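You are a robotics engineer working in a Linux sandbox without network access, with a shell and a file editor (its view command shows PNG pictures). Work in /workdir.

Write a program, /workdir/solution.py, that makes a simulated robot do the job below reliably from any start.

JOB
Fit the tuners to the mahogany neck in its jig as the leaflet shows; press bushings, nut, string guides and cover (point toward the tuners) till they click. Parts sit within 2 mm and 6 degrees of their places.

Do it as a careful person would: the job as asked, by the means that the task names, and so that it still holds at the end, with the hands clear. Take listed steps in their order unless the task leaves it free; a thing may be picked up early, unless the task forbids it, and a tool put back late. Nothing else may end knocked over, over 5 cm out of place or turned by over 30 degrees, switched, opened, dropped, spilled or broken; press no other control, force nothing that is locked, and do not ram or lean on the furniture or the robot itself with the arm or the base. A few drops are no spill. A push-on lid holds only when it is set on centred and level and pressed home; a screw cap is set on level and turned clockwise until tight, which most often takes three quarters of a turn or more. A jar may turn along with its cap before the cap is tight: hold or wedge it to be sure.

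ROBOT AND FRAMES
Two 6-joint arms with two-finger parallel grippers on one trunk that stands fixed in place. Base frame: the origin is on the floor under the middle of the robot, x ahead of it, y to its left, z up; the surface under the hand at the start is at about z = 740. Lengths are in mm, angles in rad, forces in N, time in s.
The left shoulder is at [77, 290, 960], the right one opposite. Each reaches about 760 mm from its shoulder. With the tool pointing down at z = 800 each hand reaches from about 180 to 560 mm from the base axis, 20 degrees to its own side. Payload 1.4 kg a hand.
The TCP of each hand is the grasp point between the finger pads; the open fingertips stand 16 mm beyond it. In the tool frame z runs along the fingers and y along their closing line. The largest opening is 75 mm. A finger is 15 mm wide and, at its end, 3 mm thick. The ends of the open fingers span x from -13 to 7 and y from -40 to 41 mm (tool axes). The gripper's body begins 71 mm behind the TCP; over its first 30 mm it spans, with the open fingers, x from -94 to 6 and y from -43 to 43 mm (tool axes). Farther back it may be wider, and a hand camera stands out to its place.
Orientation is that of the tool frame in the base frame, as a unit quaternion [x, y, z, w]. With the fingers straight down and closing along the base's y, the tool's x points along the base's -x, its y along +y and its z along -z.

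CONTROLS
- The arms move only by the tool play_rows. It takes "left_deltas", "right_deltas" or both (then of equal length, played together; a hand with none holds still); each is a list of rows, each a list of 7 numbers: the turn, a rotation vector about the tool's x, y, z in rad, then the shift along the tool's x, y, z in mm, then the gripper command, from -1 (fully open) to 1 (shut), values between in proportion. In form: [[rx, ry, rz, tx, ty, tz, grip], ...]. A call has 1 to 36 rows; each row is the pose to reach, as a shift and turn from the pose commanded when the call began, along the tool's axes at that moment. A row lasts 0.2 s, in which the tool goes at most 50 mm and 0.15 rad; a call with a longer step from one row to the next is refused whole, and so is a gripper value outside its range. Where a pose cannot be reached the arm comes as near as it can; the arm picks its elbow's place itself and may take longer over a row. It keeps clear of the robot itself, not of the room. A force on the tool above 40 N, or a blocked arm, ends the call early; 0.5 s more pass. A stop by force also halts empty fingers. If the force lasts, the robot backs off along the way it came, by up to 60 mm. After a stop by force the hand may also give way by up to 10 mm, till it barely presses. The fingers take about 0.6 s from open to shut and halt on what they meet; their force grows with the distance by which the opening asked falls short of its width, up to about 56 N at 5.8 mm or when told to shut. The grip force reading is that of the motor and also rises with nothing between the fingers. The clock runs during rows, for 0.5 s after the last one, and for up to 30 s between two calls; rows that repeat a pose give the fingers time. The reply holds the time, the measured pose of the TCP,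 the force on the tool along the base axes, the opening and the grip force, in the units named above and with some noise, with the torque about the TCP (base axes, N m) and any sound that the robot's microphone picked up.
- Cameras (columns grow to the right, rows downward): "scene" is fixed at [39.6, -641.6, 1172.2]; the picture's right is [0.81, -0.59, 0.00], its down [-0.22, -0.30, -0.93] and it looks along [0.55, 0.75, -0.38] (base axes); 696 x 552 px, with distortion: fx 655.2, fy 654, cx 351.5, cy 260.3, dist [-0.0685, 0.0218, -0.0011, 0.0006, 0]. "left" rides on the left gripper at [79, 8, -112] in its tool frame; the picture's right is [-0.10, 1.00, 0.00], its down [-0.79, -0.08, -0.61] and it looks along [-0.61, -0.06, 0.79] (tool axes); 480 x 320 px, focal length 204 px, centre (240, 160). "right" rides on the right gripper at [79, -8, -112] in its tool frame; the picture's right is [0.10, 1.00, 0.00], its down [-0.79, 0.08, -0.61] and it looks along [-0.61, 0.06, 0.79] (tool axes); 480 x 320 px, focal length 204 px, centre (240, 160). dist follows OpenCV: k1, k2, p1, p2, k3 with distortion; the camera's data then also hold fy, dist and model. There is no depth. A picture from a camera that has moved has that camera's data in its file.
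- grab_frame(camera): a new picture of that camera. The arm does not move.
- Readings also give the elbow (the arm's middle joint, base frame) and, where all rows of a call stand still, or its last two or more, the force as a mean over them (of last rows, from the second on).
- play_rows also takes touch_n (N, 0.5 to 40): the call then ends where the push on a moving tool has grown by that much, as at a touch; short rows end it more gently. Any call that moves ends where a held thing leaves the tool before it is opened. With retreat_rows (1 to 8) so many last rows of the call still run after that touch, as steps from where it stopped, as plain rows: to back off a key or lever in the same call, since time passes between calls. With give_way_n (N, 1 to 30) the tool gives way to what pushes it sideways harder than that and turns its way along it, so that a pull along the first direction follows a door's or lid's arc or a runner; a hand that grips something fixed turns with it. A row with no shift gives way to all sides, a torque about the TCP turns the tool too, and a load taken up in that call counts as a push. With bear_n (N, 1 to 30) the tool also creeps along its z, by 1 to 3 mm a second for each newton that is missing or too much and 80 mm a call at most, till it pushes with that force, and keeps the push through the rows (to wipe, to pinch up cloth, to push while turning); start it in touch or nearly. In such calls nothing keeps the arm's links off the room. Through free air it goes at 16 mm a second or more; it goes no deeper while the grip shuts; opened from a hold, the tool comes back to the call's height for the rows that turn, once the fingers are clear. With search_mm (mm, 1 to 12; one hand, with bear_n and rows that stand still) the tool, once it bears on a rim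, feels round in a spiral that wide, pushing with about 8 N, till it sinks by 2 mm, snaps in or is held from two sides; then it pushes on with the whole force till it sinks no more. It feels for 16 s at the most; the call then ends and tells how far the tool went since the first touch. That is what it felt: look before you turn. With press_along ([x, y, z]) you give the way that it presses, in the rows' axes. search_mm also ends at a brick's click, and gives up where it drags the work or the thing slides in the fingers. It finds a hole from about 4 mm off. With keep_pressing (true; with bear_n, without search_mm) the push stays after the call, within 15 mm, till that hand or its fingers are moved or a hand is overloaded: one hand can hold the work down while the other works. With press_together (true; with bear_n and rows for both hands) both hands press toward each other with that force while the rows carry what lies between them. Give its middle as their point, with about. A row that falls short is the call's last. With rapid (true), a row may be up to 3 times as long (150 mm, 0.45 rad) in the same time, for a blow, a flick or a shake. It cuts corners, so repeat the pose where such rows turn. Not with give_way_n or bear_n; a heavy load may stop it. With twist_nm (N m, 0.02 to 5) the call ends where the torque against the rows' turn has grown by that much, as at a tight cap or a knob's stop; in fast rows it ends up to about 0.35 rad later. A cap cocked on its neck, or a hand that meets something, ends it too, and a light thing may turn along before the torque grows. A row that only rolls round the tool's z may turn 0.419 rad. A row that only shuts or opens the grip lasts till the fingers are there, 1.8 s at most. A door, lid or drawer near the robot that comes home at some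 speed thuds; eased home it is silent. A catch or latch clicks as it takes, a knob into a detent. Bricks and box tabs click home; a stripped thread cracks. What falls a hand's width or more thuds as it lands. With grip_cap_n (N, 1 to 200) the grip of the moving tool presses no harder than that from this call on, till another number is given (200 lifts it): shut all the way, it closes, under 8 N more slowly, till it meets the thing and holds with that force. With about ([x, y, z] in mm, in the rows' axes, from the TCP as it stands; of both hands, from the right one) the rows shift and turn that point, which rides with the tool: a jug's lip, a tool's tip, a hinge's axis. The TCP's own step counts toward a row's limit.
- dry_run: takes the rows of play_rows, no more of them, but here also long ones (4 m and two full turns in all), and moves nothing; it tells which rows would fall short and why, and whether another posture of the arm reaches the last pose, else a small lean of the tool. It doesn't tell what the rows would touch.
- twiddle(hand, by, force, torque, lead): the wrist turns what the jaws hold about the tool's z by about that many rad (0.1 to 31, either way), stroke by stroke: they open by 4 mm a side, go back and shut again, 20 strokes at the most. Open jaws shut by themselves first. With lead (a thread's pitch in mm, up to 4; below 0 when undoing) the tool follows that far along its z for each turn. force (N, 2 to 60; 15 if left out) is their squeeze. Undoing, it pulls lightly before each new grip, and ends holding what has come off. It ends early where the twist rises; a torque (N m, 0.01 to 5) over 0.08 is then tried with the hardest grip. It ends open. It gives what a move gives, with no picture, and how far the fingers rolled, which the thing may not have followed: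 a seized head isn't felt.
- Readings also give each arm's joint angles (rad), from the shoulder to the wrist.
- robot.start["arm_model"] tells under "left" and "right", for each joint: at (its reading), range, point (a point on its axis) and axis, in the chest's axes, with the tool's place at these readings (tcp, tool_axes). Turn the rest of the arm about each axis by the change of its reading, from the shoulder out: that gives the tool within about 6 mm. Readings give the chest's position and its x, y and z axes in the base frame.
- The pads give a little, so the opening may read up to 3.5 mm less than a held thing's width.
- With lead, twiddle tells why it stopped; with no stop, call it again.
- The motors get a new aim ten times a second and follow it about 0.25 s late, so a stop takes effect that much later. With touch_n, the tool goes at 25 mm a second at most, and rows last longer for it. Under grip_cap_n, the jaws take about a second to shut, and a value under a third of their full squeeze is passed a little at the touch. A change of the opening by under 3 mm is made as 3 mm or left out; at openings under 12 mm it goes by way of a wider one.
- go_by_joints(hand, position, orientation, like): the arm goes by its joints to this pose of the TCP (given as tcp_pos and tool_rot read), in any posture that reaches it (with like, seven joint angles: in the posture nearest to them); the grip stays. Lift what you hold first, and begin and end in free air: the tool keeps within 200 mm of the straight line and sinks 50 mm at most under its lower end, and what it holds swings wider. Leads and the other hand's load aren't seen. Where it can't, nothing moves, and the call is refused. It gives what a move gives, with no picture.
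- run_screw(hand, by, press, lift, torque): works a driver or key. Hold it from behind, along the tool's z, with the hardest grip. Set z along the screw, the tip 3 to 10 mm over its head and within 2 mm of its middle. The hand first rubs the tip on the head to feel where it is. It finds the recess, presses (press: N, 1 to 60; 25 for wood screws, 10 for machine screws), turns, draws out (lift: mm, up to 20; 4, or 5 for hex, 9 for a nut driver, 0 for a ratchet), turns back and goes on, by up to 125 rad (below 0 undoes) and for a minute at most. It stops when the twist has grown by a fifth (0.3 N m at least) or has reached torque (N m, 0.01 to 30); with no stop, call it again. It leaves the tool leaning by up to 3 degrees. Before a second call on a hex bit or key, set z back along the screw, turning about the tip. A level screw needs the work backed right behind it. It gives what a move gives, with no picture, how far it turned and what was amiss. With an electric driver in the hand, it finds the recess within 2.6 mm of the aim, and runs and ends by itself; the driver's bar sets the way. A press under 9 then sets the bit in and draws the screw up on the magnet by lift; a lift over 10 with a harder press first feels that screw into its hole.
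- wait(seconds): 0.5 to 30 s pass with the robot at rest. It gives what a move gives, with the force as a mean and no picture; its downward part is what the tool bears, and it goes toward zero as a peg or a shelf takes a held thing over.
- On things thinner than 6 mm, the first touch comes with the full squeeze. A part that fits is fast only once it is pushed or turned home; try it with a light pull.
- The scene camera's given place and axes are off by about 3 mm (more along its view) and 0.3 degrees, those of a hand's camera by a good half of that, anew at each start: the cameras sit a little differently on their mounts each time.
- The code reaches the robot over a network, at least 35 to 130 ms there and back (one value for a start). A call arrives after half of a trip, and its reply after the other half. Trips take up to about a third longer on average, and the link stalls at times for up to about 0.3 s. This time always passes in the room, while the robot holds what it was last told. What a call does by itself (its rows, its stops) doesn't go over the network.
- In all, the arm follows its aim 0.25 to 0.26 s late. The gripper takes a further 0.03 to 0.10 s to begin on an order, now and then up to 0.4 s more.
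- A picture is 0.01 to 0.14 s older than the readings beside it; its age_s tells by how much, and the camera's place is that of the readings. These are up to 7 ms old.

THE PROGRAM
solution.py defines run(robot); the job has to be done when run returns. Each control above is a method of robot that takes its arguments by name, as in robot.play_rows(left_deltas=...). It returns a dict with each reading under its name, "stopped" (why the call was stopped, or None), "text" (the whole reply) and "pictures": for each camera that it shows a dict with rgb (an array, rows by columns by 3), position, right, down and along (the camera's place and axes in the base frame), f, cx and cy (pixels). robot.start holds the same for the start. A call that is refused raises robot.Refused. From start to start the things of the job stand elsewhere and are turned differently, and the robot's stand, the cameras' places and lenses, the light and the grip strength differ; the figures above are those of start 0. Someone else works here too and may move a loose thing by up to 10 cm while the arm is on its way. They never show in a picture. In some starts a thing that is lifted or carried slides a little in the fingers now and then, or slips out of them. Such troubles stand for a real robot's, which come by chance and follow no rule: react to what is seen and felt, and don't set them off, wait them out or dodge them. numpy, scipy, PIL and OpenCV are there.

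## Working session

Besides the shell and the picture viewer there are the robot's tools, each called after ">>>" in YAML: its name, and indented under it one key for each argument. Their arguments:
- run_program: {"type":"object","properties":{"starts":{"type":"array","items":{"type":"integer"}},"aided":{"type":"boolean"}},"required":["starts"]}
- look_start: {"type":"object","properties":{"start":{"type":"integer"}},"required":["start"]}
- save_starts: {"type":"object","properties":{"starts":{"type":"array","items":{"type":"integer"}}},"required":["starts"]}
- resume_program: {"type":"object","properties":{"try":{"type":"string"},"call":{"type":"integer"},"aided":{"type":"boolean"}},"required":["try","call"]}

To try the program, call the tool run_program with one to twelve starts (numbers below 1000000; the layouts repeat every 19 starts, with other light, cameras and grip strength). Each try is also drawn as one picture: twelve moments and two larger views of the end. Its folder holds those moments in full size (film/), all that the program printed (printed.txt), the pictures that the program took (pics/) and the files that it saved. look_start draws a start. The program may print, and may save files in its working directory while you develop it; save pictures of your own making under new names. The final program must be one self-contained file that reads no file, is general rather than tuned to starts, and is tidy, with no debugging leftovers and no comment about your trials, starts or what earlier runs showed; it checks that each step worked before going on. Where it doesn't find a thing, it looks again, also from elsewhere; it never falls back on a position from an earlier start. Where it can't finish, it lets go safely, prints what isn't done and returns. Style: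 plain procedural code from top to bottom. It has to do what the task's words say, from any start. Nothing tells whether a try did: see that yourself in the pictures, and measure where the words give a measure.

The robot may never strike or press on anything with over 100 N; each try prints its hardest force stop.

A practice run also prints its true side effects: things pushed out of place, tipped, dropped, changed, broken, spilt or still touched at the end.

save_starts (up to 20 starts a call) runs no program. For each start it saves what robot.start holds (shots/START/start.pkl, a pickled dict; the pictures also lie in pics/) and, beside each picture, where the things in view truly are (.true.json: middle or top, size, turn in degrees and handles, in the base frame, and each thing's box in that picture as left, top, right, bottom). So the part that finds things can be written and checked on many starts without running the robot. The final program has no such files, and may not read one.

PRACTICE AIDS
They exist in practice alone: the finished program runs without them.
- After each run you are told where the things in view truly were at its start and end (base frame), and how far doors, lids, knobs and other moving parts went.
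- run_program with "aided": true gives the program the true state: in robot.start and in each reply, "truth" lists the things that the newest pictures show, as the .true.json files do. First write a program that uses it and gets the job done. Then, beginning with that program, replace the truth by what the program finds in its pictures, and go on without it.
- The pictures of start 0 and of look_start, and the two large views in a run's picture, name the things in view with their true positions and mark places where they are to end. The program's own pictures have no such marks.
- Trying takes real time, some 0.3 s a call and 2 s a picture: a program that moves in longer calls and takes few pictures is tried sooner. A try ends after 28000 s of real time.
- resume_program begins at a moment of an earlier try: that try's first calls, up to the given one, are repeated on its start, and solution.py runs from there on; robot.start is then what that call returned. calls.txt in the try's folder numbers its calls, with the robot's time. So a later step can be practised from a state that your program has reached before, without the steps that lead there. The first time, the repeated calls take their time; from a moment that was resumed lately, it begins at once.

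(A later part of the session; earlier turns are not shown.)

```bash
cd /workdir && cat src/a_base.py src/e_motion.py
```

```text
"""Fits tuners, neck, bushings, nut, cover and string guides as the leaflet shows.

Lengths are in mm and angles in rad. Poses are 4 x 4 matrices in the bench frame: the origin lies
on the floor under the middle of the blue nest, y runs along the jig toward the heel, z is up.
"""
import cv2
import numpy as np
from scipy.spatial.transform import Rotation


class Record:
    """A bundle of named values."""

    def __init__(self, **values):
        vars(self).update(values)


S = Record()  # all that the program knows about the robot and the bench
HANDS = ("left", "right")
SIDE = {"left": 1.0, "right": -1.0}
X, Y, Z = np.eye(3)
DEG = np.pi / 180


class Setback(Exception):
    """A step did not work out and has to be tried afresh."""


class Defeat(Exception):
    """A step did not work out however often it was tried."""


# ---------------------------------------------------------------- geometry

def turn(vector):
    return Rotation.from_rotvec(vector).as_matrix()


def turn_of(matrix):
    return Rotation.from_matrix(matrix[..., :3, :3]).as_rotvec()


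def pose(rotation=np.eye(3), position=(0, 0, 0)):
    rotation, position = np.asarray(rotation, float), np.asarray(position, float)
    result = np.zeros(np.broadcast_shapes(rotation.shape[:-2], position.shape[:-1]) + (4, 4))
    result[..., :3, :3], result[..., :3, 3], result[..., 3, 3] = rotation, position, 1
    return result


def inverse(frame):
    return np.linalg.inv(frame)


def apply(frame, points):
    return points @ np.swapaxes(frame[..., :3, :3], -1, -2) + frame[..., None, :3, 3]


def shifted(frame, shift):
    return pose(frame[..., :3, :3], frame[..., :3, 3] + shift)


def twisted(frame, twist, centre=None):
    """The frame turned by twist[:3] about the centre and shifted by twist[3:]."""
    centre = frame[:3, 3] if centre is None else centre
    rotation = turn(twist[:3])
    return pose(rotation @ frame[:3, :3], rotation @ (frame[:3, 3] - centre) + centre + twist[3:])


def twist_between(start, end):
    return np.r_[turn_of(end[:3, :3] @ start[:3, :3].T), end[:3, 3] - start[:3, 3]]


def length(vectors):
    return np.sqrt(np.sum(np.square(vectors), axis=-1))


def unit(vectors):
    return vectors / (length(vectors)[..., None] + 1e-12)


def pointing_down(yaw=0.0, pitch=0.0, roll=0.0):
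    """Tool orientation; a positive pitch swings the fingers away from the hand's camera."""
    return turn(Z * yaw) @ turn(-Y * pitch) @ turn(X * roll) @ np.diag([-1.0, 1, -1])


# ---------------------------------------------------------------- arm model

JOINTS = [0, 1, 3, 4, 5, 6]
LOWER = np.array([-2.583, -1.536, 0.035, -1.536, 0.035, -2.059])
UPPER = np.array([3.019, 2.059, 3.054, 1.536, 3.107, 2.059])
WRIST = np.array([-43.0, 0, -167])
UPPER_ARM, FOREARM, WRIST_LINK, ELBOW_BEND = 264.0, 252.2, 73.5, 0.2402


def joint_angles(hand, tool):
    """Inverse kinematics for tool poses in the base frame; NaN where out of reach."""
    side, rotation = SIDE[hand], tool[..., :3, :3]
    wrist = tool[..., :3, 3] + rotation @ WRIST - [60, 300 * side, 960]
    azimuth = np.arctan2(wrist[..., 1], wrist[..., 0])
    out = np.stack([np.cos(azimuth), np.sin(azimuth), 0 * azimuth], -1)
    across = np.stack([-out[..., 1], out[..., 0], 0 * azimuth], -1)
    fingers = rotation[..., 2]
    dip = np.arctan2(np.sum(fingers * out, -1), fingers[..., 2]) % (2 * np.pi)
    swing = np.pi / 2 + side * np.arcsin(np.clip(np.sum(fingers * across, -1), -1, 1))
    axis = -np.cos(dip)[..., None] * out + np.sin(dip)[..., None] * Z
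    roll = np.arctan2(np.sum(axis * rotation[..., 1], -1), -np.sum(axis * rotation[..., 0], -1))
    radius = np.hypot(wrist[..., 0], wrist[..., 1]) - 20 - WRIST_LINK * np.sin(dip)
    height = wrist[..., 2] - WRIST_LINK * np.cos(dip)
    cosine = (radius**2 + height**2 - UPPER_ARM**2 - FOREARM**2) / (2 * UPPER_ARM * FOREARM)
    bend = np.arccos(np.where(abs(cosine) < 1, cosine, np.nan))
    lift = np.arctan2(radius, height) - np.arctan2(FOREARM * np.sin(bend), UPPER_ARM + FOREARM * np.cos(bend))
    elbow = bend + ELBOW_BEND
    return np.stack([-side * azimuth, lift, elbow, dip - lift - elbow, swing, -side * roll], -1)


def joint_axes(hand, angles):
    """The axis of each joint, a point on each axis, and the tool's pose, in the base frame."""
    model, frame = S.arm[hand].model, np.eye(4)
    axes, points = unit(np.array(model["axis"])[JOINTS]), np.array(model["point"])[JOINTS] + 960 * Z
    for k, rotation in enumerate(turn(axes * (angles - np.array(model["at"])[JOINTS])[:, None])):
        step = pose(rotation, points[k] - rotation @ points[k])
        axes[k], points[k] = frame[:3, :3] @ axes[k], frame[:3, :3] @ points[k] + frame[:3, 3]
        frame = frame @ step
    rest = pose(turn(turn_of(np.transpose(model["tool_axes"]))), model["tcp"] + 960 * Z)
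    return axes, points, frame @ rest


# The readings differ from the truth by joint offsets, sag, backlash, the camera's mount, the arm's
# foot and a remainder that changes with posture. A Kalman filter holds these for both arms, along
# with the errors in the poses of the bodies whose edges serve as landmarks.
REMAINDER = np.array([0.002] * 3 + [0.45] * 3)
ARM_MEAN = np.r_[np.zeros(6), [0.0007, 0.001, 0.009, 0.017], [-0.0026] + [-0.0007] * 5, np.zeros(6),
                 [0, -0.012, 0, 0, 0, 0], np.zeros(6)]
ARM_SPREAD = np.r_[[0.012] * 3 + [0.04] * 3, [0.001, 0.001, 0.006, 0.01], [0.001] * 6,
                   [0.004] * 3 + [2.0] * 3, [0.008] * 3 + [6.0] * 3, REMAINDER]
ARM_STATE = {"left": slice(0, 34), "right": slice(34, 68)}
BODY_STATE = {"strip": slice(68, 74), "board": slice(74, 80), "neck": slice(80, 86), "jig": slice(86, 92)}
STATE_SIZE = 92


def error_modes(hand, reading, angles, slack):
    """How each of the arm's errors turns and shifts the tool, as twists about the read TCP."""
    axes, points, _ = joint_axes(hand, angles)
    rotation, centre = reading[:3, :3], reading[:3, 3]
    joints = np.c_[axes, np.cross(axes, centre - points)].T
    wrist = centre + rotation @ WRIST
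    places = np.array([(points[1] + points[2]) / 2, (points[2] + points[3]) / 2, (points[3] + wrist) / 2,
                       wrist + 20 * rotation[:, 2], centre + rotation @ [-35, 0, -90]])
    weights = -9.81e-3 * np.outer([1.2, 1.0, 0.45, 0.4, 0.7], Z)
    torques = [np.cross(places[k - 1:] - points[k], weights[k - 1:]).sum(0) @ axes[k] for k in range(1, 5)]
    foot = np.eye(6)
    foot[3:, :3] = np.cross(np.eye(3), centre - points[0]).T
    return np.c_[joints, joints[:, 1:5] * torques, joints * slack, np.kron(np.eye(2), rotation), foot, np.eye(6)]


def true_camera(hand, reading, angles, slack):
    """Where the hand's camera is in the bench frame when the arm reads like this."""
    twist = error_modes(hand, reading, angles, slack) @ S.state[ARM_STATE[hand]]
    return shifted(twisted(reading @ S.arm[hand].mount, twist, reading[:3, 3]), -S.origin)


def tool_pose(hand):
    arm = S.arm[hand]
    return true_camera(hand, arm.reading, arm.angles, arm.slack) @ arm.tool_in_camera


def reading_for(hand, tool):
    """What the arm has to read for its tool to be truly at this pose."""
    arm, reading = S.arm[hand], shifted(tool, S.origin)
    for _ in range(3):
        angles = joint_angles(hand, reading)
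        angles = np.where(np.isnan(angles), arm.angles, angles)
        slack = np.clip(arm.slack + (angles - arm.angles) / 0.003, -1, 1)
        reading = reading @ inverse(true_camera(hand, reading, angles, slack) @ arm.tool_in_camera) @ tool
    return reading


def loosen(hand, amount):
    """Forgets this share of the remainder in the arm's error."""
    part = slice(ARM_STATE[hand].stop - 6, ARM_STATE[hand].stop)
    keep = np.sqrt(max(1 - amount, 0))
    S.state[part] *= keep
    S.spread[part] *= keep
    S.spread[:, part] *= keep
    S.spread[part, part] += np.diag(amount * REMAINDER**2)


def call(control, **arguments):
    """Uses one of the robot's controls, and counts the parts that are heard to click in and to pop out."""
    reply = getattr(S.robot, control)(**arguments)
    heard = " ".join(line for line in reply["text"].splitlines() if "heard" in line)
    S.clicks += ("snap" in heard or "click" in heard) - ("pop" in heard)
    return reply


def take_readings(reply):
    for hand, arm in S.arm.items():
        angles = np.array(reply[hand + "_joint angles"])[JOINTS]
        change = angles - arm.angles
        arm.slack = np.clip(arm.slack + np.where(abs(change) > 0.0015, change, 0) / 0.003, -1, 1)
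        if abs(change).max() > 0.0015:
            loosen(hand, 1 - 0.93 * np.exp(-length(change) / 0.3))
        arm.angles = angles
        arm.reading = pose(Rotation.from_quat(reply[hand + "_tool_rot"]).as_matrix(), reply[hand + "_tcp_pos"])
        arm.width = reply[hand + "_grip_width"]
        arm.force = np.array(reply[hand + "_ft_force"])


def forget():
    """Starts the filter afresh."""
    S.state, S.body = np.r_[ARM_MEAN, ARM_MEAN, np.zeros(24)], {}
    S.spread = np.diag(np.r_[ARM_SPREAD, ARM_SPREAD, np.ones(24)] ** 2)


def begin(robot):
    S.robot, S.arm, S.active, S.origin = robot, {}, None, np.array([440.0, -70, 0])
    S.done, S.clicks, S.missed_at, S.searches, S.setbacks = 0, 0, None, 0, 0
    S.shapes, S.neck_known = part_shapes(), False
    S.grips = part_grips()
    forget()
    for hand in HANDS:
        side = SIDE[hand]
        along, right = np.array([-0.609, -0.061 * side, 0.791]), np.array([-0.0998 * side, 0.995, 0])
        mount = pose(turn(turn_of(np.c_[right, np.cross(along, right), along])), [79, 8 * side, -112])
        S.arm[hand] = Record(model=robot.start["arm_model"][hand], mount=mount, tool_in_camera=inverse(mount),
                             angles=np.array(robot.start[hand + "_joint angles"])[JOINTS], slack=np.zeros(6),
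                             lag=np.zeros(6), windup=np.zeros(6), load=0.0, grip=-1.0, held=None, mat=None, pictures=0)
    take_readings(robot.start)


# ---------------------------------------------------------------- moving the arms

STIFFNESS = np.array([80, 80, 80, 10, 10, 10]) * 1e3  # of the joints, in N mm a rad
TRUNK = np.array([(0, 0, 829), (148, 425, 27)])  # the middle and the half sizes of the shelf, in the base frame
# Balls that enclose the gripper: centre, radius, and the share of the opening by which each moves outward.
GRIPPER_BALLS = np.array([(87, 0, -126, 25, 0), (-21, 11, -71, 45, 0), (-52, 0, -150, 42, 0), (-101, 29, -50, 5, 0),
                          (0, 0, 3, 21, 0.5), (-15, -8, -35, 41, 0.5), (-82, 13, -67, 26, 0.5)])
PARKED = {"left": pose(pointing_down(0.6), (250, 500, 930)), "right": pose(pointing_down(-0.6), (250, -520, 930))}


def other(hand):
    return HANDS[hand == "left"]


def reach_cost(hand, tools):
    """How awkward these tool poses are for the arm; infinite where it can't take them."""
    angles = joint_angles(hand, shifted(tools, S.origin))
    offsets = S.state[ARM_STATE[hand]][:6]
    room = np.minimum(angles - offsets - LOWER, UPPER - angles + offsets).min(-1)
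    cost = 5 * np.maximum(1.55 - angles[..., 2], 0) ** 2 + 12 * np.maximum(0.3 - room, 0) ** 2
    return np.where((room > 0.06) & (angles[..., 2] > 0.62), cost, np.inf)


def body_cost(tools, openings=25.0, margin=0.0):
    """A penalty for poses that bring the gripper near the shelf in front of the robot's shoulders."""
    centres = GRIPPER_BALLS[:, :3] + np.reshape(openings, (-1, 1, 1)) * GRIPPER_BALLS[:, 4:] * Y
    points = apply(shifted(tools, S.origin), np.concatenate([centres, centres * [1, -1, 1]], 1))
    beyond = abs(points - TRUNK[0]) - TRUNK[1]
    room = (length(np.maximum(beyond, 0)) + np.minimum(beyond.max(-1), 0) - np.tile(GRIPPER_BALLS[:, 3], 2)).min(-1) - margin
    return np.where(room > -2, (np.maximum(14 - room, 0) / 6) ** 2, np.inf)


def with_lag(hand, reading, angles, lag):
    """The command that lies ahead of a reading by these joint angles, and by those that bear the load."""
    axes, points, frame = joint_axes(hand, angles)
    strain = np.cross(axes, reading[:3, 3] - points)[:, 2] * S.arm[hand].load / STIFFNESS
    return joint_axes(hand, angles + lag + strain)[2] @ inverse(frame) @ reading


def rows_for(hand, start, commands):
    steps = inverse(start) @ np.array(commands)
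    turns = turn_of(steps)
    for before, vector in zip(turns, turns[1:]):
        if length(vector - before) > np.pi:
            vector -= 2 * np.pi * unit(vector)
    return np.c_[turns, steps[:, :3, 3], np.full(len(steps), S.arm[hand].grip)].tolist()


def play(hand, rows, **options):
    """Plays rows, and notices when a part leaves the fingers."""
    steps = np.vstack([np.r_[np.zeros(6), rows[0][6]], rows])
    splits = np.maximum(length(np.diff(steps[:, :3], axis=0)) / 0.14, length(np.diff(steps[:, 3:6], axis=0)) / 45).astype(int) + 1
    rows = np.vstack([np.linspace(before, row, count + 1)[1:] for before, row, count in zip(steps, steps[1:], splits)])[:36]
    reply = call("play_rows", **{hand + "_deltas": rows.tolist()}, **options)
    take_readings(reply)
    if reply["stopped"]:
        S.arm[hand].lag, S.arm[hand].windup = np.zeros(6), np.zeros(6)
    for each in HANDS:
        check_grip(each)
    return reply


def check_grip(hand):
    arm = S.arm[hand]
    if arm.held and not max(arm.held.width - 4.5, 2.5) < arm.width < arm.held.width + 2.5:
        note("lost", width=arm.width, at=tool_pose(hand)[:3, 3])
        kind, arm.held, arm.load = arm.held.kind, None, 0.0
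        S.missed_at = None if kind == "neck" else tool_pose(hand)[:3, 3]
        raise Setback(f"the {kind} isn't in the fingers as it should be")


def friction_band(angles):
    """How far each joint trails its command while it turns; the shoulder's friction grows with its load."""
    spread = UPPER_ARM * np.sin(angles[1]) + FOREARM * np.sin(angles[1] + angles[2] - ELBOW_BEND)
    return np.array([0.004, 0.004 + 2.4e-5 * spread, 0.0085, 0.0065, 0.006, 0.005])


def follow(hand, readings, **options):
    """Leads the arm through these readings, allowing for the friction in its joints.

    arm.lag tells where each joint's command stands in the band within which the joint sticks,
    and arm.windup how far it has gone beyond that while the tool was held up.
    """
    arm = S.arm[hand]
    path = joint_angles(hand, np.array([arm.reading, *readings]))
    path = np.where(np.isnan(path), arm.angles, path)
    start, commands = with_lag(hand, arm.reading, path[0], arm.lag + arm.windup), []
    for reading, before, angles in zip(readings, path, path[1:]):
        pull = np.clip(abs(angles - before) / 0.001 - 0.3, 0, 1)
        arm.lag = arm.lag + pull * (np.sign(angles - before) * friction_band(angles) - arm.lag)
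        commands.append(with_lag(hand, reading, angles, arm.lag))
    arm.windup = np.zeros(6)
    return play(hand, rows_for(hand, start, commands), **options)


def jacobian(hand, point):
    """The twist about a point of the tool that each joint makes."""
    arm = S.arm[hand]
    axes, points, _ = joint_axes(hand, arm.angles)
    lever = (arm.reading @ np.r_[point, 1])[:3] - points
    return np.c_[axes, np.cross(axes, lever)].T


def nudge(hand, tool, point=12 * Z, stiffness=70.0, pace=3.0, **options):
    """A small move that brings a point of the tool to its place, at the cost of a slight turn.

    Turning a joint backward is unsure, so joints that would have to are left out where others can do the job.
    """
    arm, now = S.arm[hand], tool_pose(hand)
    miss = twist_between(now @ pose(position=point), tool @ pose(position=point))
    weights = np.r_[np.broadcast_to(stiffness, 3), 1, 1, 1]
    slopes, band = jacobian(hand, point) * weights[:, None], friction_band(arm.angles)
    best = (np.inf, None)
    for used in np.ndindex((2,) * 6):
        active = slopes * used
        step = np.linalg.solve(active.T @ active + 400 * np.eye(6), active.T @ (weights * miss))
        doubt = (0.14 * abs(np.sign(step) * band - arm.lag) + 0.0003) * used
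        cost = np.sum((weights * miss - active @ step) ** 2) + np.sum((slopes * doubt) ** 2) + 400 * step @ step
        best = min(best, (cost, step), key=lambda option: option[0])
    step, start, angles = best[1], arm.reading, arm.angles
    edge = np.where(step != 0, np.sign(step) * band, arm.lag)
    lag = arm.lag + 0.8 * (edge - arm.lag)
    count, unwound = int(length(miss[3:]) / pace) + 1, arm.windup * (miss[5] > 0.5)
    commands = [with_lag(hand, start, angles, lag + step * (k + 1) / count) for k in range(count)]
    reply = play(hand, rows_for(hand, with_lag(hand, start, angles, arm.lag + unwound), commands), **options)
    moved = arm.angles - angles
    note("nudge", ask=(step * 1e3).round().astype(int).tolist(), cmd=((lag + step - arm.lag - unwound) * 1e3).round().astype(int).tolist(), got=(moved * 1e3).round().astype(int).tolist())
    if not reply["stopped"]:
        ahead = lag + step - moved
        arm.lag = np.where((moved * step > 0) & (abs(moved) > 0.0015), edge, np.clip(ahead, -band, band))
        held_up = slopes[5] @ (moved - step) > min(1.0, -0.6 * miss[5]) and miss[5] < -0.5
        arm.windup = np.clip(arm.windup - unwound + ahead - arm.lag, -0.05, 0.05) * held_up
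    return reply


def press(hand, point, forces):
    """Pushes straight down through a point of the tool, harder each time, until something clicks.

    Each joint is wound up by just the torque that it has to bear, so that the soft wrist doesn't fold.
    """
    arm = S.arm[hand]
    start, angles, strain = arm.reading, arm.angles, -jacobian(hand, point)[5] / STIFFNESS
    command = with_lag(hand, start, angles, arm.lag + arm.windup)
    for force in forces:
        target = with_lag(hand, start, angles, arm.lag + force * strain)
        reply = play(hand, rows_for(hand, command, straight(command, target, 6) + [target] * 2))
        command = target
        note("press", force=force, read=arm.force, moved=twist_between(start @ pose(position=point), arm.reading @ pose(position=point)))
        if S.clicks > 0 or reply["stopped"]:
            break
    if not reply["stopped"]:
        play(hand, rows_for(hand, command, straight(command, start, 10)))
    arm.lag, arm.windup = np.zeros(6), np.zeros(6)


def bear(hand, load):
    """Winds the joints up to carry this weight."""
    arm = S.arm[hand]
    before = with_lag(hand, arm.reading, arm.angles, arm.lag)
    arm.load = load
    play(hand, rows_for(hand, before, straight(before, with_lag(hand, arm.reading, arm.angles, arm.lag), 3)))


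def straight(start, end, pace):
    twist = twist_between(start, end)
    count = int(max(length(twist[3:]) / pace, length(twist[:3]) / min(0.1, pace / 100))) + 1
    return [twisted(start, twist * k / count) for k in range(1, count + 1)]


def glide(hand, tool, pace=20.0, **options):
    """Moves the tool straight to a pose, at so many mm a row."""
    readings = straight(S.arm[hand].reading, reading_for(hand, tool), pace)
    for first in range(0, len(readings), 36):
        reply = follow(hand, readings[first:first + 36], **options)
        if reply["stopped"]:
            break
    return reply


def miss_of(hand, tool, point=12 * Z):
    """How far a point of the tool is from where it would be in this pose."""
    return (tool @ np.r_[point, 1] - tool_pose(hand) @ np.r_[point, 1])[:3]


def settle(hand, tool, across=0.8, along=1.0, tries=3, point=12 * Z, **options):
    """Nudges the tool until its point is so near its place, sideways and in height."""
    for _ in range(tries):
        miss = miss_of(hand, tool, point)
        if length(miss[:2]) < across and abs(miss[2]) < along:
            return True
        stopped = nudge(hand, tool, point, **options)["stopped"]
        note("settle", miss=miss_of(hand, tool, point), across=across, q3=S.arm[hand].angles[2])
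        if stopped:
            break
    miss = miss_of(hand, tool, point)
    return length(miss[:2]) < across and abs(miss[2]) < along


def clear_height():
    """The height at which the tool, with what it holds, passes over all that is on the bench."""
    kinds = [arm.held.kind for arm in S.arm.values() if arm.held]
    return 895.0 if "neck" in kinds else 838.0 if kinds and not kinds[0].endswith("tuner") else 850.0


def rise(hand):
    """Lifts the tool, drawing it toward the shoulder where the arm is too short."""
    tool = tool_pose(hand)
    if tool[2, 3] < clear_height() - 8:
        glide(hand, above(hand, tool, clear_height()))


def above(hand, tool, height):
    """The nearest pose at this height over a tool pose that the arm can take."""
    inward = unit((np.array([60, 300 * SIDE[hand], 0]) - S.origin - tool[:3, 3]) * [1, 1, 0])
    lifted = shifted(tool, Z * max(height - tool[2, 3], 0))
    options = np.array([twisted(lifted, np.r_[np.cross(Z, inward) * lean, inward * back])
                        for back in (0, 10, 25, 50) for lean in (0, 0.1, 0.2, 0.35)])
    return options[np.argmin(np.minimum(reach_cost(hand, options) + 0.3 * body_cost(options, S.arm[hand].width), 50) + 0.3 * np.arange(len(options)))]


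def sweep(hand, tool, pace=30.0):
    """Swings the arm through free air by its joints, never lower than on a straight line."""
    arm, goal = S.arm[hand], reading_for(hand, tool)
    start, end = arm.angles, joint_angles(hand, goal)
    if np.isnan(end).any():
        raise Setback(f"a place is out of the {hand} arm's reach")
    shares = np.linspace(0, 1, 41)
    path = np.array([joint_axes(hand, start + share * (end - start))[2] for share in shares])
    misfit = twist_between(path[0], arm.reading), twist_between(path[-1], goal)
    path = np.array([twisted(step, (1 - share) * misfit[0] + share * misfit[1]) for step, share in zip(path, shares)])
    path[:, 2, 3] = np.maximum(path[:, 2, 3], np.linspace(path[0, 2, 3], path[-1, 2, 3], 41))
    effort = np.maximum(length(np.diff(path[:, :3, 3], axis=0)) / pace, length(turn_of(inverse(path[:-1]) @ path[1:])) / (pace / 260))
    effort = np.r_[0, np.cumsum(effort + 1e-9)]
    count = int(effort[-1]) + 1
    places = np.interp(np.arange(1, count + 1) * effort[-1] / count, effort, np.arange(41))
    readings = [twisted(path[k], (place - k) * twist_between(path[k], path[k + 1]))
                for place, k in zip(places, np.minimum(places.astype(int), 39))]
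    for first in range(0, count, 24):
        if follow(hand, readings[first:first + 24])["stopped"]:
            raise Setback(f"the {hand} arm was stopped on its way")


def park(hand):
    if length(S.arm[hand].reading[:3, 3] - PARKED[hand][:3, 3]) > 60 and not S.arm[hand].held:
        rise(hand)
        sweep(hand, shifted(PARKED[hand], -S.origin))


def travel(hand, tool, slack=10.0):
    """Takes the tool up, across and down to within so much of a pose, with the other arm out of the way."""
    park(other(hand))
    S.active = hand
    rise(hand)
    sweep(hand, above(hand, tool, clear_height()))
    for _ in range(2):
        if length(miss_of(hand, tool)) > 5 and glide(hand, tool)["stopped"]:
            raise Setback(f"the {hand} hand was stopped")
    if length(miss_of(hand, tool)) > slack:
        raise Setback(f"the {hand} hand didn't get to its place")


def can_reach(hand, tools):
    """Asks the robot whether the arm gets through these poses without meeting the robot's body."""
    arm, readings = S.arm[hand], [reading_for(hand, tool) for tool in tools]
    end = joint_angles(hand, readings[0])
    if np.isnan(end).any():
        return False
    park(other(hand))
    way = np.array([joint_axes(hand, angles)[2] for angles in np.linspace(arm.angles, end, 6)[1:-1]])
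    way[:, 2, 3] = np.maximum(way[:, 2, 3], np.linspace(arm.reading[2, 3], readings[0][2, 3], 6)[1:-1])
    start = with_lag(hand, arm.reading, arm.angles, arm.lag + arm.windup)
    reply = call("dry_run", **{hand + "_deltas": rows_for(hand, start, [*way, *readings])})
    return "fall short" not in reply["text"]


def set_fingers(hand, width, **options):
    """Opens or shuts the fingers to a width; 0 shuts them with force."""
    S.arm[hand].grip = float(np.clip(1 - width / 37.5, -1, 1))
    return play(hand, [[0, 0, 0, 0, 0, 0, S.arm[hand].grip]] * 2, **options)


def viewpoint(hand, target, distance, yaw=None, steepness=18 * DEG):
    """A tool pose from which the camera sees the target from this far, well ahead of the fingers."""
    outward = target + S.origin - [60, 300 * SIDE[hand], 0]
    wanted = np.arctan2(outward[1], outward[0]) if yaw is None else yaw
    options, costs = [], []
    for swing in np.arange(-90, 91, 15) * DEG:
        for pitch in np.arange(-20, 41, 10) * DEG:
            rotation = pointing_down(wanted + swing, pitch)
            sight = rotation @ [-np.sin(steepness), 0, np.cos(steepness)]
            options.append(pose(rotation, target - distance * sight - rotation @ S.arm[hand].mount[:3, 3]))
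            costs.append(abs(swing) + 2 * abs(pitch))
    options = np.array(options)
    options[:, 2, 3] = np.maximum(options[:, 2, 3], 825)
    nearness = np.maximum(170 - (options @ S.arm[hand].mount)[:, 0, 3] - S.origin[0], 0) / 20
    costs = costs + reach_cost(hand, options) + body_cost(options, S.arm[hand].width, 10) + nearness
    return options[np.argmin(costs)], np.min(costs)
```

```bash
cd /workdir && cat src/h_handle.py src/i_job.py
```

```text
# ---------------------------------------------------------------- looking closely

def landmarks_in(cameras):
    """Roughly how many landmarks each of these cameras would have near by in its picture."""
    frames = np.array([S.body[name] for name in BODY_STATE])[S.marks[::6, 16].astype(int)]
    local = apply(inverse(cameras), apply(frames, S.marks[::6, None, :3])[:, 0])
    x, y, depth = np.moveaxis(local, -1, 0)
    return np.sum((abs(x) < 1.1 * depth) & (y > -0.75 * depth) & (y < 0.2 * depth) & (depth < 300), 1)


def close_views(spot, radius, count=2, hands=HANDS):
    """Looks at a spot from near by, each time from another side."""
    choices = np.array([(yaw, pitch, distance) for yaw in np.arange(0, 360, 20) * DEG
                        for pitch in np.array([-10, 8, 22, 34]) * DEG for distance in (115, 135, 160, 190, 230) if distance > 3.5 * radius])
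    rotations = np.array([pointing_down(yaw, pitch) for yaw, pitch, _ in choices])
    sights = rotations @ [-np.sin(0.24), 0, np.cos(0.24)]
    line = spot - sights[:, None] * np.arange(12, 90, 3.0)[:, None]
    over_shelf = spot + S.origin + sights * (SHELF[2] - spot[2]) / sights[:, 2:]
    blocked = 4 * np.any(ground_at(line) > line[..., 2] - 3, 1) + 12 * np.all(abs(over_shelf[:, :2]) < SHELF[:2] + radius / 2, 1)
    tools, costs = {}, {}
    for hand in hands:
        tools[hand] = pose(rotations, spot - sights * choices[:, 2:] - rotations @ S.arm[hand].mount[:3, 3])
        costs[hand] = (0.4 * reach_cost(hand, tools[hand]) + body_cost(tools[hand], S.arm[hand].width, 10) + choices[:, 2] / 50 + blocked
                       + 2 * abs(choices[:, 1] - 0.4) + clash_cost(shifted(tools[hand], -14 * Z), S.arm[hand].width)
                       + 3 * np.exp(-landmarks_in(tools[hand] @ S.arm[hand].mount) / 10))
    views = []
    for _ in range(count + 3):
        hand = min(hands, key=lambda each: costs[each].min() - 1.0 * (each == S.active))
        k = costs[hand].argmin()
        if len(views) == count or costs[hand][k] == np.inf:
            break
        for each in hands:
            costs[each] += 3 * np.exp(-(length(sights - sights[k]) / 0.55) ** 2)
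        costs[hand][k] = np.inf
        if can_reach(hand, [tools[hand][k]]):
            travel(hand, tools[hand][k], np.inf)
            views.append(look(hand))
    if not views:
        raise Setback("no camera gets near")
    return views


def look_closer(part):
    """Replaces a loose part by what close views show there; gives the nearest such part, or None, and the views."""
    map_obstacles()
    model, spot = S.shapes[part.kind], middle_of(part)
    part.inspected = True
    views = close_views(apply(part.frame, model.hull).mean(0), model.radius)
    S.parts.remove(part)
    kinds = [kind for kind, each in S.shapes.items() if each.colour == model.colour]
    area = [(spot[k] - model.radius - 8, spot[k] + model.radius + 8) for k in (0, 1)]
    found = find_parts(views, area, kinds, S.parts)
    S.parts += found
    note("inspect", views=views, part=part, found=found)
    nearest = min(found, key=lambda each: length(middle_of(each) - spot), default=None)
    if nearest:
        nearest.inspected, nearest.tries, nearest.failed = True, part.tries, part.failed
    return nearest, views


def inspect(part):
    """Makes sure of a loose part's pose before it is gripped."""
    seen, views = look_closer(part)
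    if seen is None or seen.kind != part.kind:
        S.missed_at = None if seen else middle_of(part)
        raise Setback(f"the {part.kind} isn't where it was")
    if seen.kind == "nut":
        find_nut_top(seen, views)
    if not S.shapes[seen.kind].spins:
        seen.frame = upright_spin(seen.frame)
    return seen


def refit(kind, views, frame, modes, steps=np.zeros((0, 6))):
    """Fits a part near an expected pose, starting from that pose and from these twists of it.

    The modes are the twists by which the pose may be off.
    """
    model = S.shapes[kind]
    prior, hub = inverse(modes.T @ modes), apply(frame, np.array([model.weight], float))[0]
    twists = np.vstack([np.zeros(6), steps])
    frames = refine(model, views, np.array([twisted(frame, twist, hub) for twist in twists]), prior, False, (2.0, 1.4, 1.0, 0.8))
    score, colour, edges = appraise(model, views, frames)
    k = np.argmax(score - 0.012 * abs(score.max()) * np.sqrt(np.sum(twists @ prior * twists, 1)))
    return Record(kind=kind, frame=frames[k], score=score[k], colour=colour[k], edges=edges[k])


def star(*sizes):
    """Twists of these sizes along each of the six axes, either way."""
    steps = np.vstack([np.diag(size) for size in sizes])
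    return np.vstack([steps, -steps])[np.tile(steps.any(1), 2)]


def is_there(seen):
    return seen.colour + 2 * seen.edges > 0.45 and seen.edges > 0.12 and seen.colour > -0.15


def measure(kind, goal, rise, count):
    """How a part sits that should be at a goal, or up to so far above it; None if it isn't to be seen there."""
    model = S.shapes[kind]
    map_obstacles()
    views = close_views(apply(goal, model.hull).mean(0), model.radius, count)
    steps = np.vstack([star([0.2, 0.2, 0, 1.5, 1.5, 0]) + np.r_[np.zeros(5), lift] for lift in (0, rise)] + [np.r_[np.zeros(5), rise / 2]])
    seen = refit(kind, views, goal, np.diag([0.1, 0.1, 0.1, 2, 2, 3]), steps)
    note("measure", views=views, part=seen, off=twist_between(goal, seen.frame))
    return seen.frame if is_there(seen) else None


def slot_signs(frame, view):
    """How much darker a nut in this pose is where its string slots would be than between them; negative if no darker."""
    sight = unit(apply(inverse(frame), view.camera[None, :3, 3])[0] - [0, 0, 9.6])
    bands = [(np.linspace((0, -1.8, 9.6), (0, 1.8, 9.6), 8), sight[2]),
             (np.linspace((0, 2.45, 8.2), (0, 2.45, 10), 8) * [1, np.sign(sight[1]), 1], abs(sight[1]))]
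    places = np.linspace(-1, 1, 5)[:, None, None] + np.arange(-17.5, 18, 3.5)[:, None] + np.linspace(-0.6, 0.6, 5)
    signs = 0.0
    for band, facing in bands:
        pixels = project(view.camera, (band + places[..., None, None] * X) @ frame[:3, :3].T + frame[:3, 3])[0]
        if facing > 0.2 and not sample(view.mask, pixels, cv2.INTER_NEAREST).any():
            light = sample(view.rgb.mean(2), pixels, cv2.INTER_CUBIC)
            light = light.mean(3).min(2) / light.max()
            signs += facing * (np.mean(light[:, 1::2] - (light[:, :-1:2] + light[:, 2::2]) / 2, 1).max() - 0.05)
    return signs


def find_nut_top(nut, views):
    """Settles which long edge of the nut is its top, with more views if these leave it in doubt."""
    flipped = nut.frame @ pose(turn(np.pi * X), 9.6 * Z)
    lead = sum(slot_signs(nut.frame, view) - slot_signs(flipped, view) for view in views)
    note("slots", lead=lead)
    if abs(lead) < 0.12:
        lead += sum(slot_signs(nut.frame, view) - slot_signs(flipped, view) for view in close_views(middle_of(nut), 22, 5))
        note("slots", lead=lead)
    if lead < 0:
        nut.frame = flipped


# ---------------------------------------------------------------- picking up and setting down

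def approach_of(tool):
    """The way up that keeps a part between the open fingers."""
    return unit(Z - tool[:3, 1] * tool[2, 1])


def squeezed(kind, frame, grip):
    """A part's pose in the tool frame once the pads have lined it up as the grip intends."""
    closing = grip[:3, 1]
    wanted = frame[:3, :3].T @ Y
    closing = unit(wanted * [1, 1, 0]) if kind not in ("nut", "cover") else closing
    centre = apply(frame, grip[None, :3, 3] + 12 * grip[:3, 2])[0]
    frame = twisted(frame, np.r_[np.cross(frame[:3, :3] @ closing, Y), 0, 0, 0], centre)
    return shifted(frame, Y * (inverse(grip)[1, 3] - frame[1, 3]))


def feasible_move(part, goal, detour):
    """The best move for a part among those that the robot says it can make, or None."""
    map_obstacles(part)
    for _ in range(8):
        move = plan_move(part, goal, detour)
        if move.cost == np.inf:
            break
        tool = part.frame @ move.grip
        part.failed.append((move.hand, tool))
        set_fingers(move.hand, move.width + OPENING)
        if can_reach(move.hand, [shifted(tool, 25 * approach_of(tool)), tool]):
            return move
    return None


def drag(part):
    """Bears lightly on a part that the fingers can't get round, and drags it into the open."""
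    cost, hand, tool, tip, way = plan_drag(part)
    if cost == np.inf:
        raise Setback(f"no arm gets at the {part.kind}")
    note("drag", cost=cost, hand=hand, way=way, part=part)
    set_fingers(hand, 0)
    travel(hand, shifted(tool, 20 * Z))
    look(hand)
    for height in (10, 4, 0):
        settle(hand, shifted(tool, height * Z), 1.2, 1.2, 3, tip)
    bear(hand, -3.0)
    glide(hand, shifted(tool_pose(hand), way + 4 * unit(way)), 3)
    bear(hand, 0.0)
    glide(hand, shifted(tool, way + 25 * Z), 8)
    set_fingers(hand, 25)
    part.frame, part.failed = shifted(part.frame, 0.7 * way), []


def pick(part, move, goal):
    hand, arm = move.hand, S.arm[move.hand]
    tool = part.frame @ move.grip
    way, height = approach_of(tool), 28 if part.kind.endswith("tuner") or part.lodged else 17
    travel(hand, shifted(tool, (height + 4) * way))
    settle(hand, shifted(tool, height * way), 2.5, 3, 2, pace=6)
    view = look(hand)
    seen = refit(part.kind, [view], part.frame, np.diag([0.01, 0.01, 0.02, 1, 1, 0.1]), star([0, 0, 0, 2, 2, 0]))
    note("before", view=view, part=seen, change=twist_between(part.frame, seen.frame))
    part.lodged = False
    if not is_there(seen):
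        raise Setback(f"the {part.kind} isn't where it was")
    tool = seen.frame @ move.grip
    settle(hand, shifted(tool, (height - 7) * way), 1.5, 3, 3, pace=5)
    for _ in range(3):
        settle(hand, shifted(tool, 4 * way), 1.3, 2, 3, pace=5)
        if settle(hand, tool, 1.7, 0.8, 3):
            break
    set_fingers(hand, 0)
    reached = tool_pose(hand)
    note("shut", miss=twist_between(tool, reached), width=arm.width)
    arm.held = Record(kind=part.kind, frame=squeezed(part.kind, inverse(reached) @ seen.frame, move.grip), width=move.width, goal=goal)
    check_grip(hand)
    S.parts.remove(part)
    glide(hand, shifted(reached, 25 * way), 8)


def see_held(hand):
    """Corrects where the held part sits in the fingers: it mostly creeps a little, and now and then it slides."""
    view, held, tool = look(hand), S.arm[hand].held, tool_pose(hand)
    frame = tool @ held.frame
    hub, (x, y, z) = apply(frame, np.array([S.shapes[held.kind].weight], float))[0], tool[:3, :3].T
    swing = np.r_[y, np.cross(y, hub - tool[:3, 3] - 12 * z)]
    spin = np.r_[frame[:3, 2], np.cross(frame[:3, 2], hub - frame[:3, 3])] * held.kind.endswith("tuner")
    modes = np.array([swing, spin, np.r_[0, 0, 0, x], np.r_[0, 0, 0, z]])
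    crept, slid = (refit(held.kind, [view], frame, np.vstack([modes * sizes, np.diag([0.008] * 3 + [0.25] * 3)]),
                         np.vstack([modes * sizes * share for share in (-1.5, -0.7, 0.7, 1.5)]))
                   for sizes in np.array([[0.012, 0.06, 0.8, 0.8], [0.2, 0.15, 3, 3]])[..., None])
    seen = slid if slid.edges > max(crept.edges + 0.15, 0.36) and slid.score > crept.score else crept
    note("held", view=view, part=seen, change=twist_between(frame, seen.frame), slid=seen is slid, other=(round(crept.edges, 2), round(slid.edges, 2)))
    if seen.edges > 0.27 and is_there(seen):
        held.frame = inverse(tool) @ seen.frame


def hold_over(hand, goals, height):
    """Brings the held part over the handiest of these goals, and gives that goal."""
    held = S.arm[hand].held
    map_obstacles()
    tools = goals @ inverse(held.frame)
    costs = np.min([pose_cost(hand, shifted(tools, lift * Z), held.width + OPENING) + 2 * lift for lift in (0.5, 1.5, 3)], 0)
    for k in np.argsort(costs)[:4]:
        if costs[k] < np.inf and can_reach(hand, [shifted(tools[k], height * Z), tools[k]]):
            travel(hand, shifted(tools[k], (height + 6) * Z))
            settle(hand, shifted(tools[k], height * Z), 2, 2, 2, pace=6)
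            see_held(hand)
            return goals[k]
    raise Setback(f"the {held.kind} can't be brought to its place in this grip")


def bring(hand, frame, across, along, tries):
    """Nudges the held part to a pose, minding its foot most; gives how far the foot is then off."""
    held = S.arm[hand].held
    tool, foot = frame @ inverse(held.frame), held.frame[:3, 3]
    settle(hand, tool, across, along, tries, foot)
    return -miss_of(hand, tool, foot)


def lower_into(hand, goal, depth, taps=26):
    """Lowers the held part into a recess; as long as it lands on the rim, it is lifted and tried a little farther off."""
    rims = [depth - 0.4]
    for tap in range(taps):
        aim = turn(2.4 * tap * Z) @ X * 0.5 * np.sqrt(max(tap - 1, 0))
        bring(hand, shifted(goal, aim + (depth + 1.8) * Z), 0.7, 1.0, 4)
        off = aim + bring(hand, shifted(goal, aim + (depth - 5) * Z), 0, 0, 1) + (depth - 5) * Z
        note("tap", aim=aim, off=off)
        if off[2] < np.median(rims) - 0.8:
            off[2] = bring(hand, shifted(goal, off * [1, 1, 0]), 0, 0, 1)[2]
            note("sink", z=off[2])
        if off[2] < depth - 3.2:
            return
        rims.append(off[2])
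    raise Setback(f"the {S.arm[hand].held.kind} won't go into its place")


def let_go(hand):
    """Opens the fingers a little and lifts them clear."""
    arm, tool = S.arm[hand], tool_pose(hand)
    held, arm.held = arm.held, None
    S.parts.append(new_part(held.kind, tool @ held.frame, edges=1.0))
    set_fingers(hand, max(held.width + OPENING, 13))
    glide(hand, shifted(tool, 30 * approach_of(tool)), 6)
    return S.parts[-1]


def set_aside(hand):
    """Sets the held part down where it can be gripped afresh."""
    held = S.arm[hand].held
    map_obstacles()
    finishing = {each: finishing_costs(each, held.kind, held.goal) for each in HANDS}
    _, tool, cost = staging(hand, held.kind, inverse(held.frame)[None], np.array([held.width + OPENING]), np.zeros(1), held.goal, finishing)
    if cost == np.inf:
        raise Setback(f"there is nowhere to set the {held.kind} down")
    frame = hold_over(hand, (tool @ held.frame)[None], 12)
    bring(hand, shifted(frame, 4 * Z), 2, 1.5, 2)
    bring(hand, shifted(frame, -0.3 * Z), 2.5, 0.8, 2)
    note("aside", off=twist_between(frame, tool_pose(hand) @ held.frame), part=Record(kind=held.kind, frame=frame))
    return let_go(hand)


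def fetch(kind, goal):
    """Gets a loose part of this kind into a hand, in a grip that serves to bring it to the goal."""
    if not loose_parts(kind):
        raise Setback(f"no loose {kind} is in sight")
    part = min(loose_parts(kind), key=lambda each: length(middle_of(each) - goal[:3, 3]) + 300 * each.tries - 1e4 * each.lodged)
    for detour in (3.5, 5, 7, 10, 14, 20):
        part.tries += 1
        part = part if part.lodged else inspect(part)
        move, stuck = feasible_move(part, goal, detour), part.lodged
        note("plan", move=move)
        if move is None and stuck:
            raise Setback(f"the {kind} is stuck where no arm gets at it")
        if move is None:
            drag(part)
            continue
        pick(part, move, goal)
        if move.direct and not stuck:
            return move.hand
        part = set_aside(move.hand)
    raise Setback(f"the {kind} won't come to hand")


def sits_well(frame, goal, round_part, across, low, high, lean):
    """Whether a pose is so near a goal: sideways, in height and in its turn."""
    off = twist_between(goal, frame)
    return length(off[3:5]) < across and low < off[5] < high and length(off[:2]) < lean and (round_part or abs(off[2]) < lean)


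def found_in_place(kind, goal, rise):
    """After a setback: the part that has come to stand at a goal all the same, or None."""
    if not S.setbacks or any(part.lodged for part in S.parts):
        return None
    frame = measure(kind, goal, rise, 2)
    if frame is None or not sits_well(frame, goal, not S.shapes[kind].spins, 2.5, -2, rise, 9 * DEG):
        return None
    part = new_part(kind, frame, edges=1.0)
    S.parts = [each for each in S.parts if each.fitted or distance_to(part, middle_of(each)) > 2.5] + [part]
    return part


def confirm(part, goal, rise, *limits):
    """Looks whether a part is in its place, and once more if it doesn't seem so; if not, it counts as loose again."""
    for count in (2, 4):
        frame = measure(part.kind, goal, rise, count)
        part.fitted = frame is not None and sits_well(frame, goal, not S.shapes[part.kind].spins, *limits)
        part.frame, part.lodged = part.frame if frame is None else frame, frame is not None and not part.fitted
        if part.fitted:
            return
    raise Setback(f"the {part.kind} doesn't sit in its place")


# ---------------------------------------------------------------- the tuners

POCKET_FLOOR, POCKET_DEPTH = 759.3, 5.7
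TUNER_LIMITS = (2.4, -2.0, 2.0, 4.5 * DEG)


def tuner_place(x, y):
    return "far tuner" if x > 0 else "near tuner", S.body["jig"] @ pose(turn(Z * np.pi * (x < 0)), (x, y, POCKET_FLOOR))


def part_at(kind, goal):
    """The part of this kind that is fitted at a goal, or None."""
    return next((part for part in S.parts if part.fitted and part.kind == kind and length(part.frame[:3, 3] - goal[:3, 3]) < 12), None)


def seat_tuner(x, y):
    part = found_in_place(*tuner_place(x, y), POCKET_DEPTH)
    if part is None:
        hand = fetch(*tuner_place(x, y))
        hold_over(hand, tuner_place(x, y)[1][None], POCKET_DEPTH + 7)
        goal = tuner_place(x, y)[1]
        lower_into(hand, goal, POCKET_DEPTH)
        bring(hand, goal, 1.5, 0.7, 2)
        part = let_go(hand)
        disturb("jig", [0, 0, 0.0005, 0.2, 0.2, 0], 240 * Y)
    confirm(part, tuner_place(x, y)[1], POCKET_DEPTH, *TUNER_LIMITS)


def seat_tuners():
    """Fills the nest, the far row first, and then looks whether all six tuners are still in place."""
    for x, y in sorted(POSTS, key=lambda post: -post[0]):
        if not part_at(*tuner_place(x, y)):
            accomplish("a tuner", tuner_place(x, y)[0], seat_tuner, x, y)
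            checkpoint("a tuner")
    map_obstacles()
    views = close_views(S.body["jig"][:3, 3] + 775 * Z, 50, 3)
    for x, y in POSTS:
        part = part_at(*tuner_place(x, y))
        seen = refit(part.kind, views, part.frame, np.diag([0.02, 0.02, 0.05, 1, 1, 0.5]), star([0, 0, 0, 1.5, 1.5, 0]))
        note("seated", part=seen, off=twist_between(tuner_place(x, y)[1], seen.frame))
        part.fitted = is_there(seen) and sits_well(seen.frame, tuner_place(x, y)[1], False, *TUNER_LIMITS)
        part.frame, part.lodged = seen.frame, is_there(seen) and not part.fitted
    if not all(part_at(*tuner_place(x, y)) for x, y in POSTS):
        raise Setback("a tuner has left its place")
```

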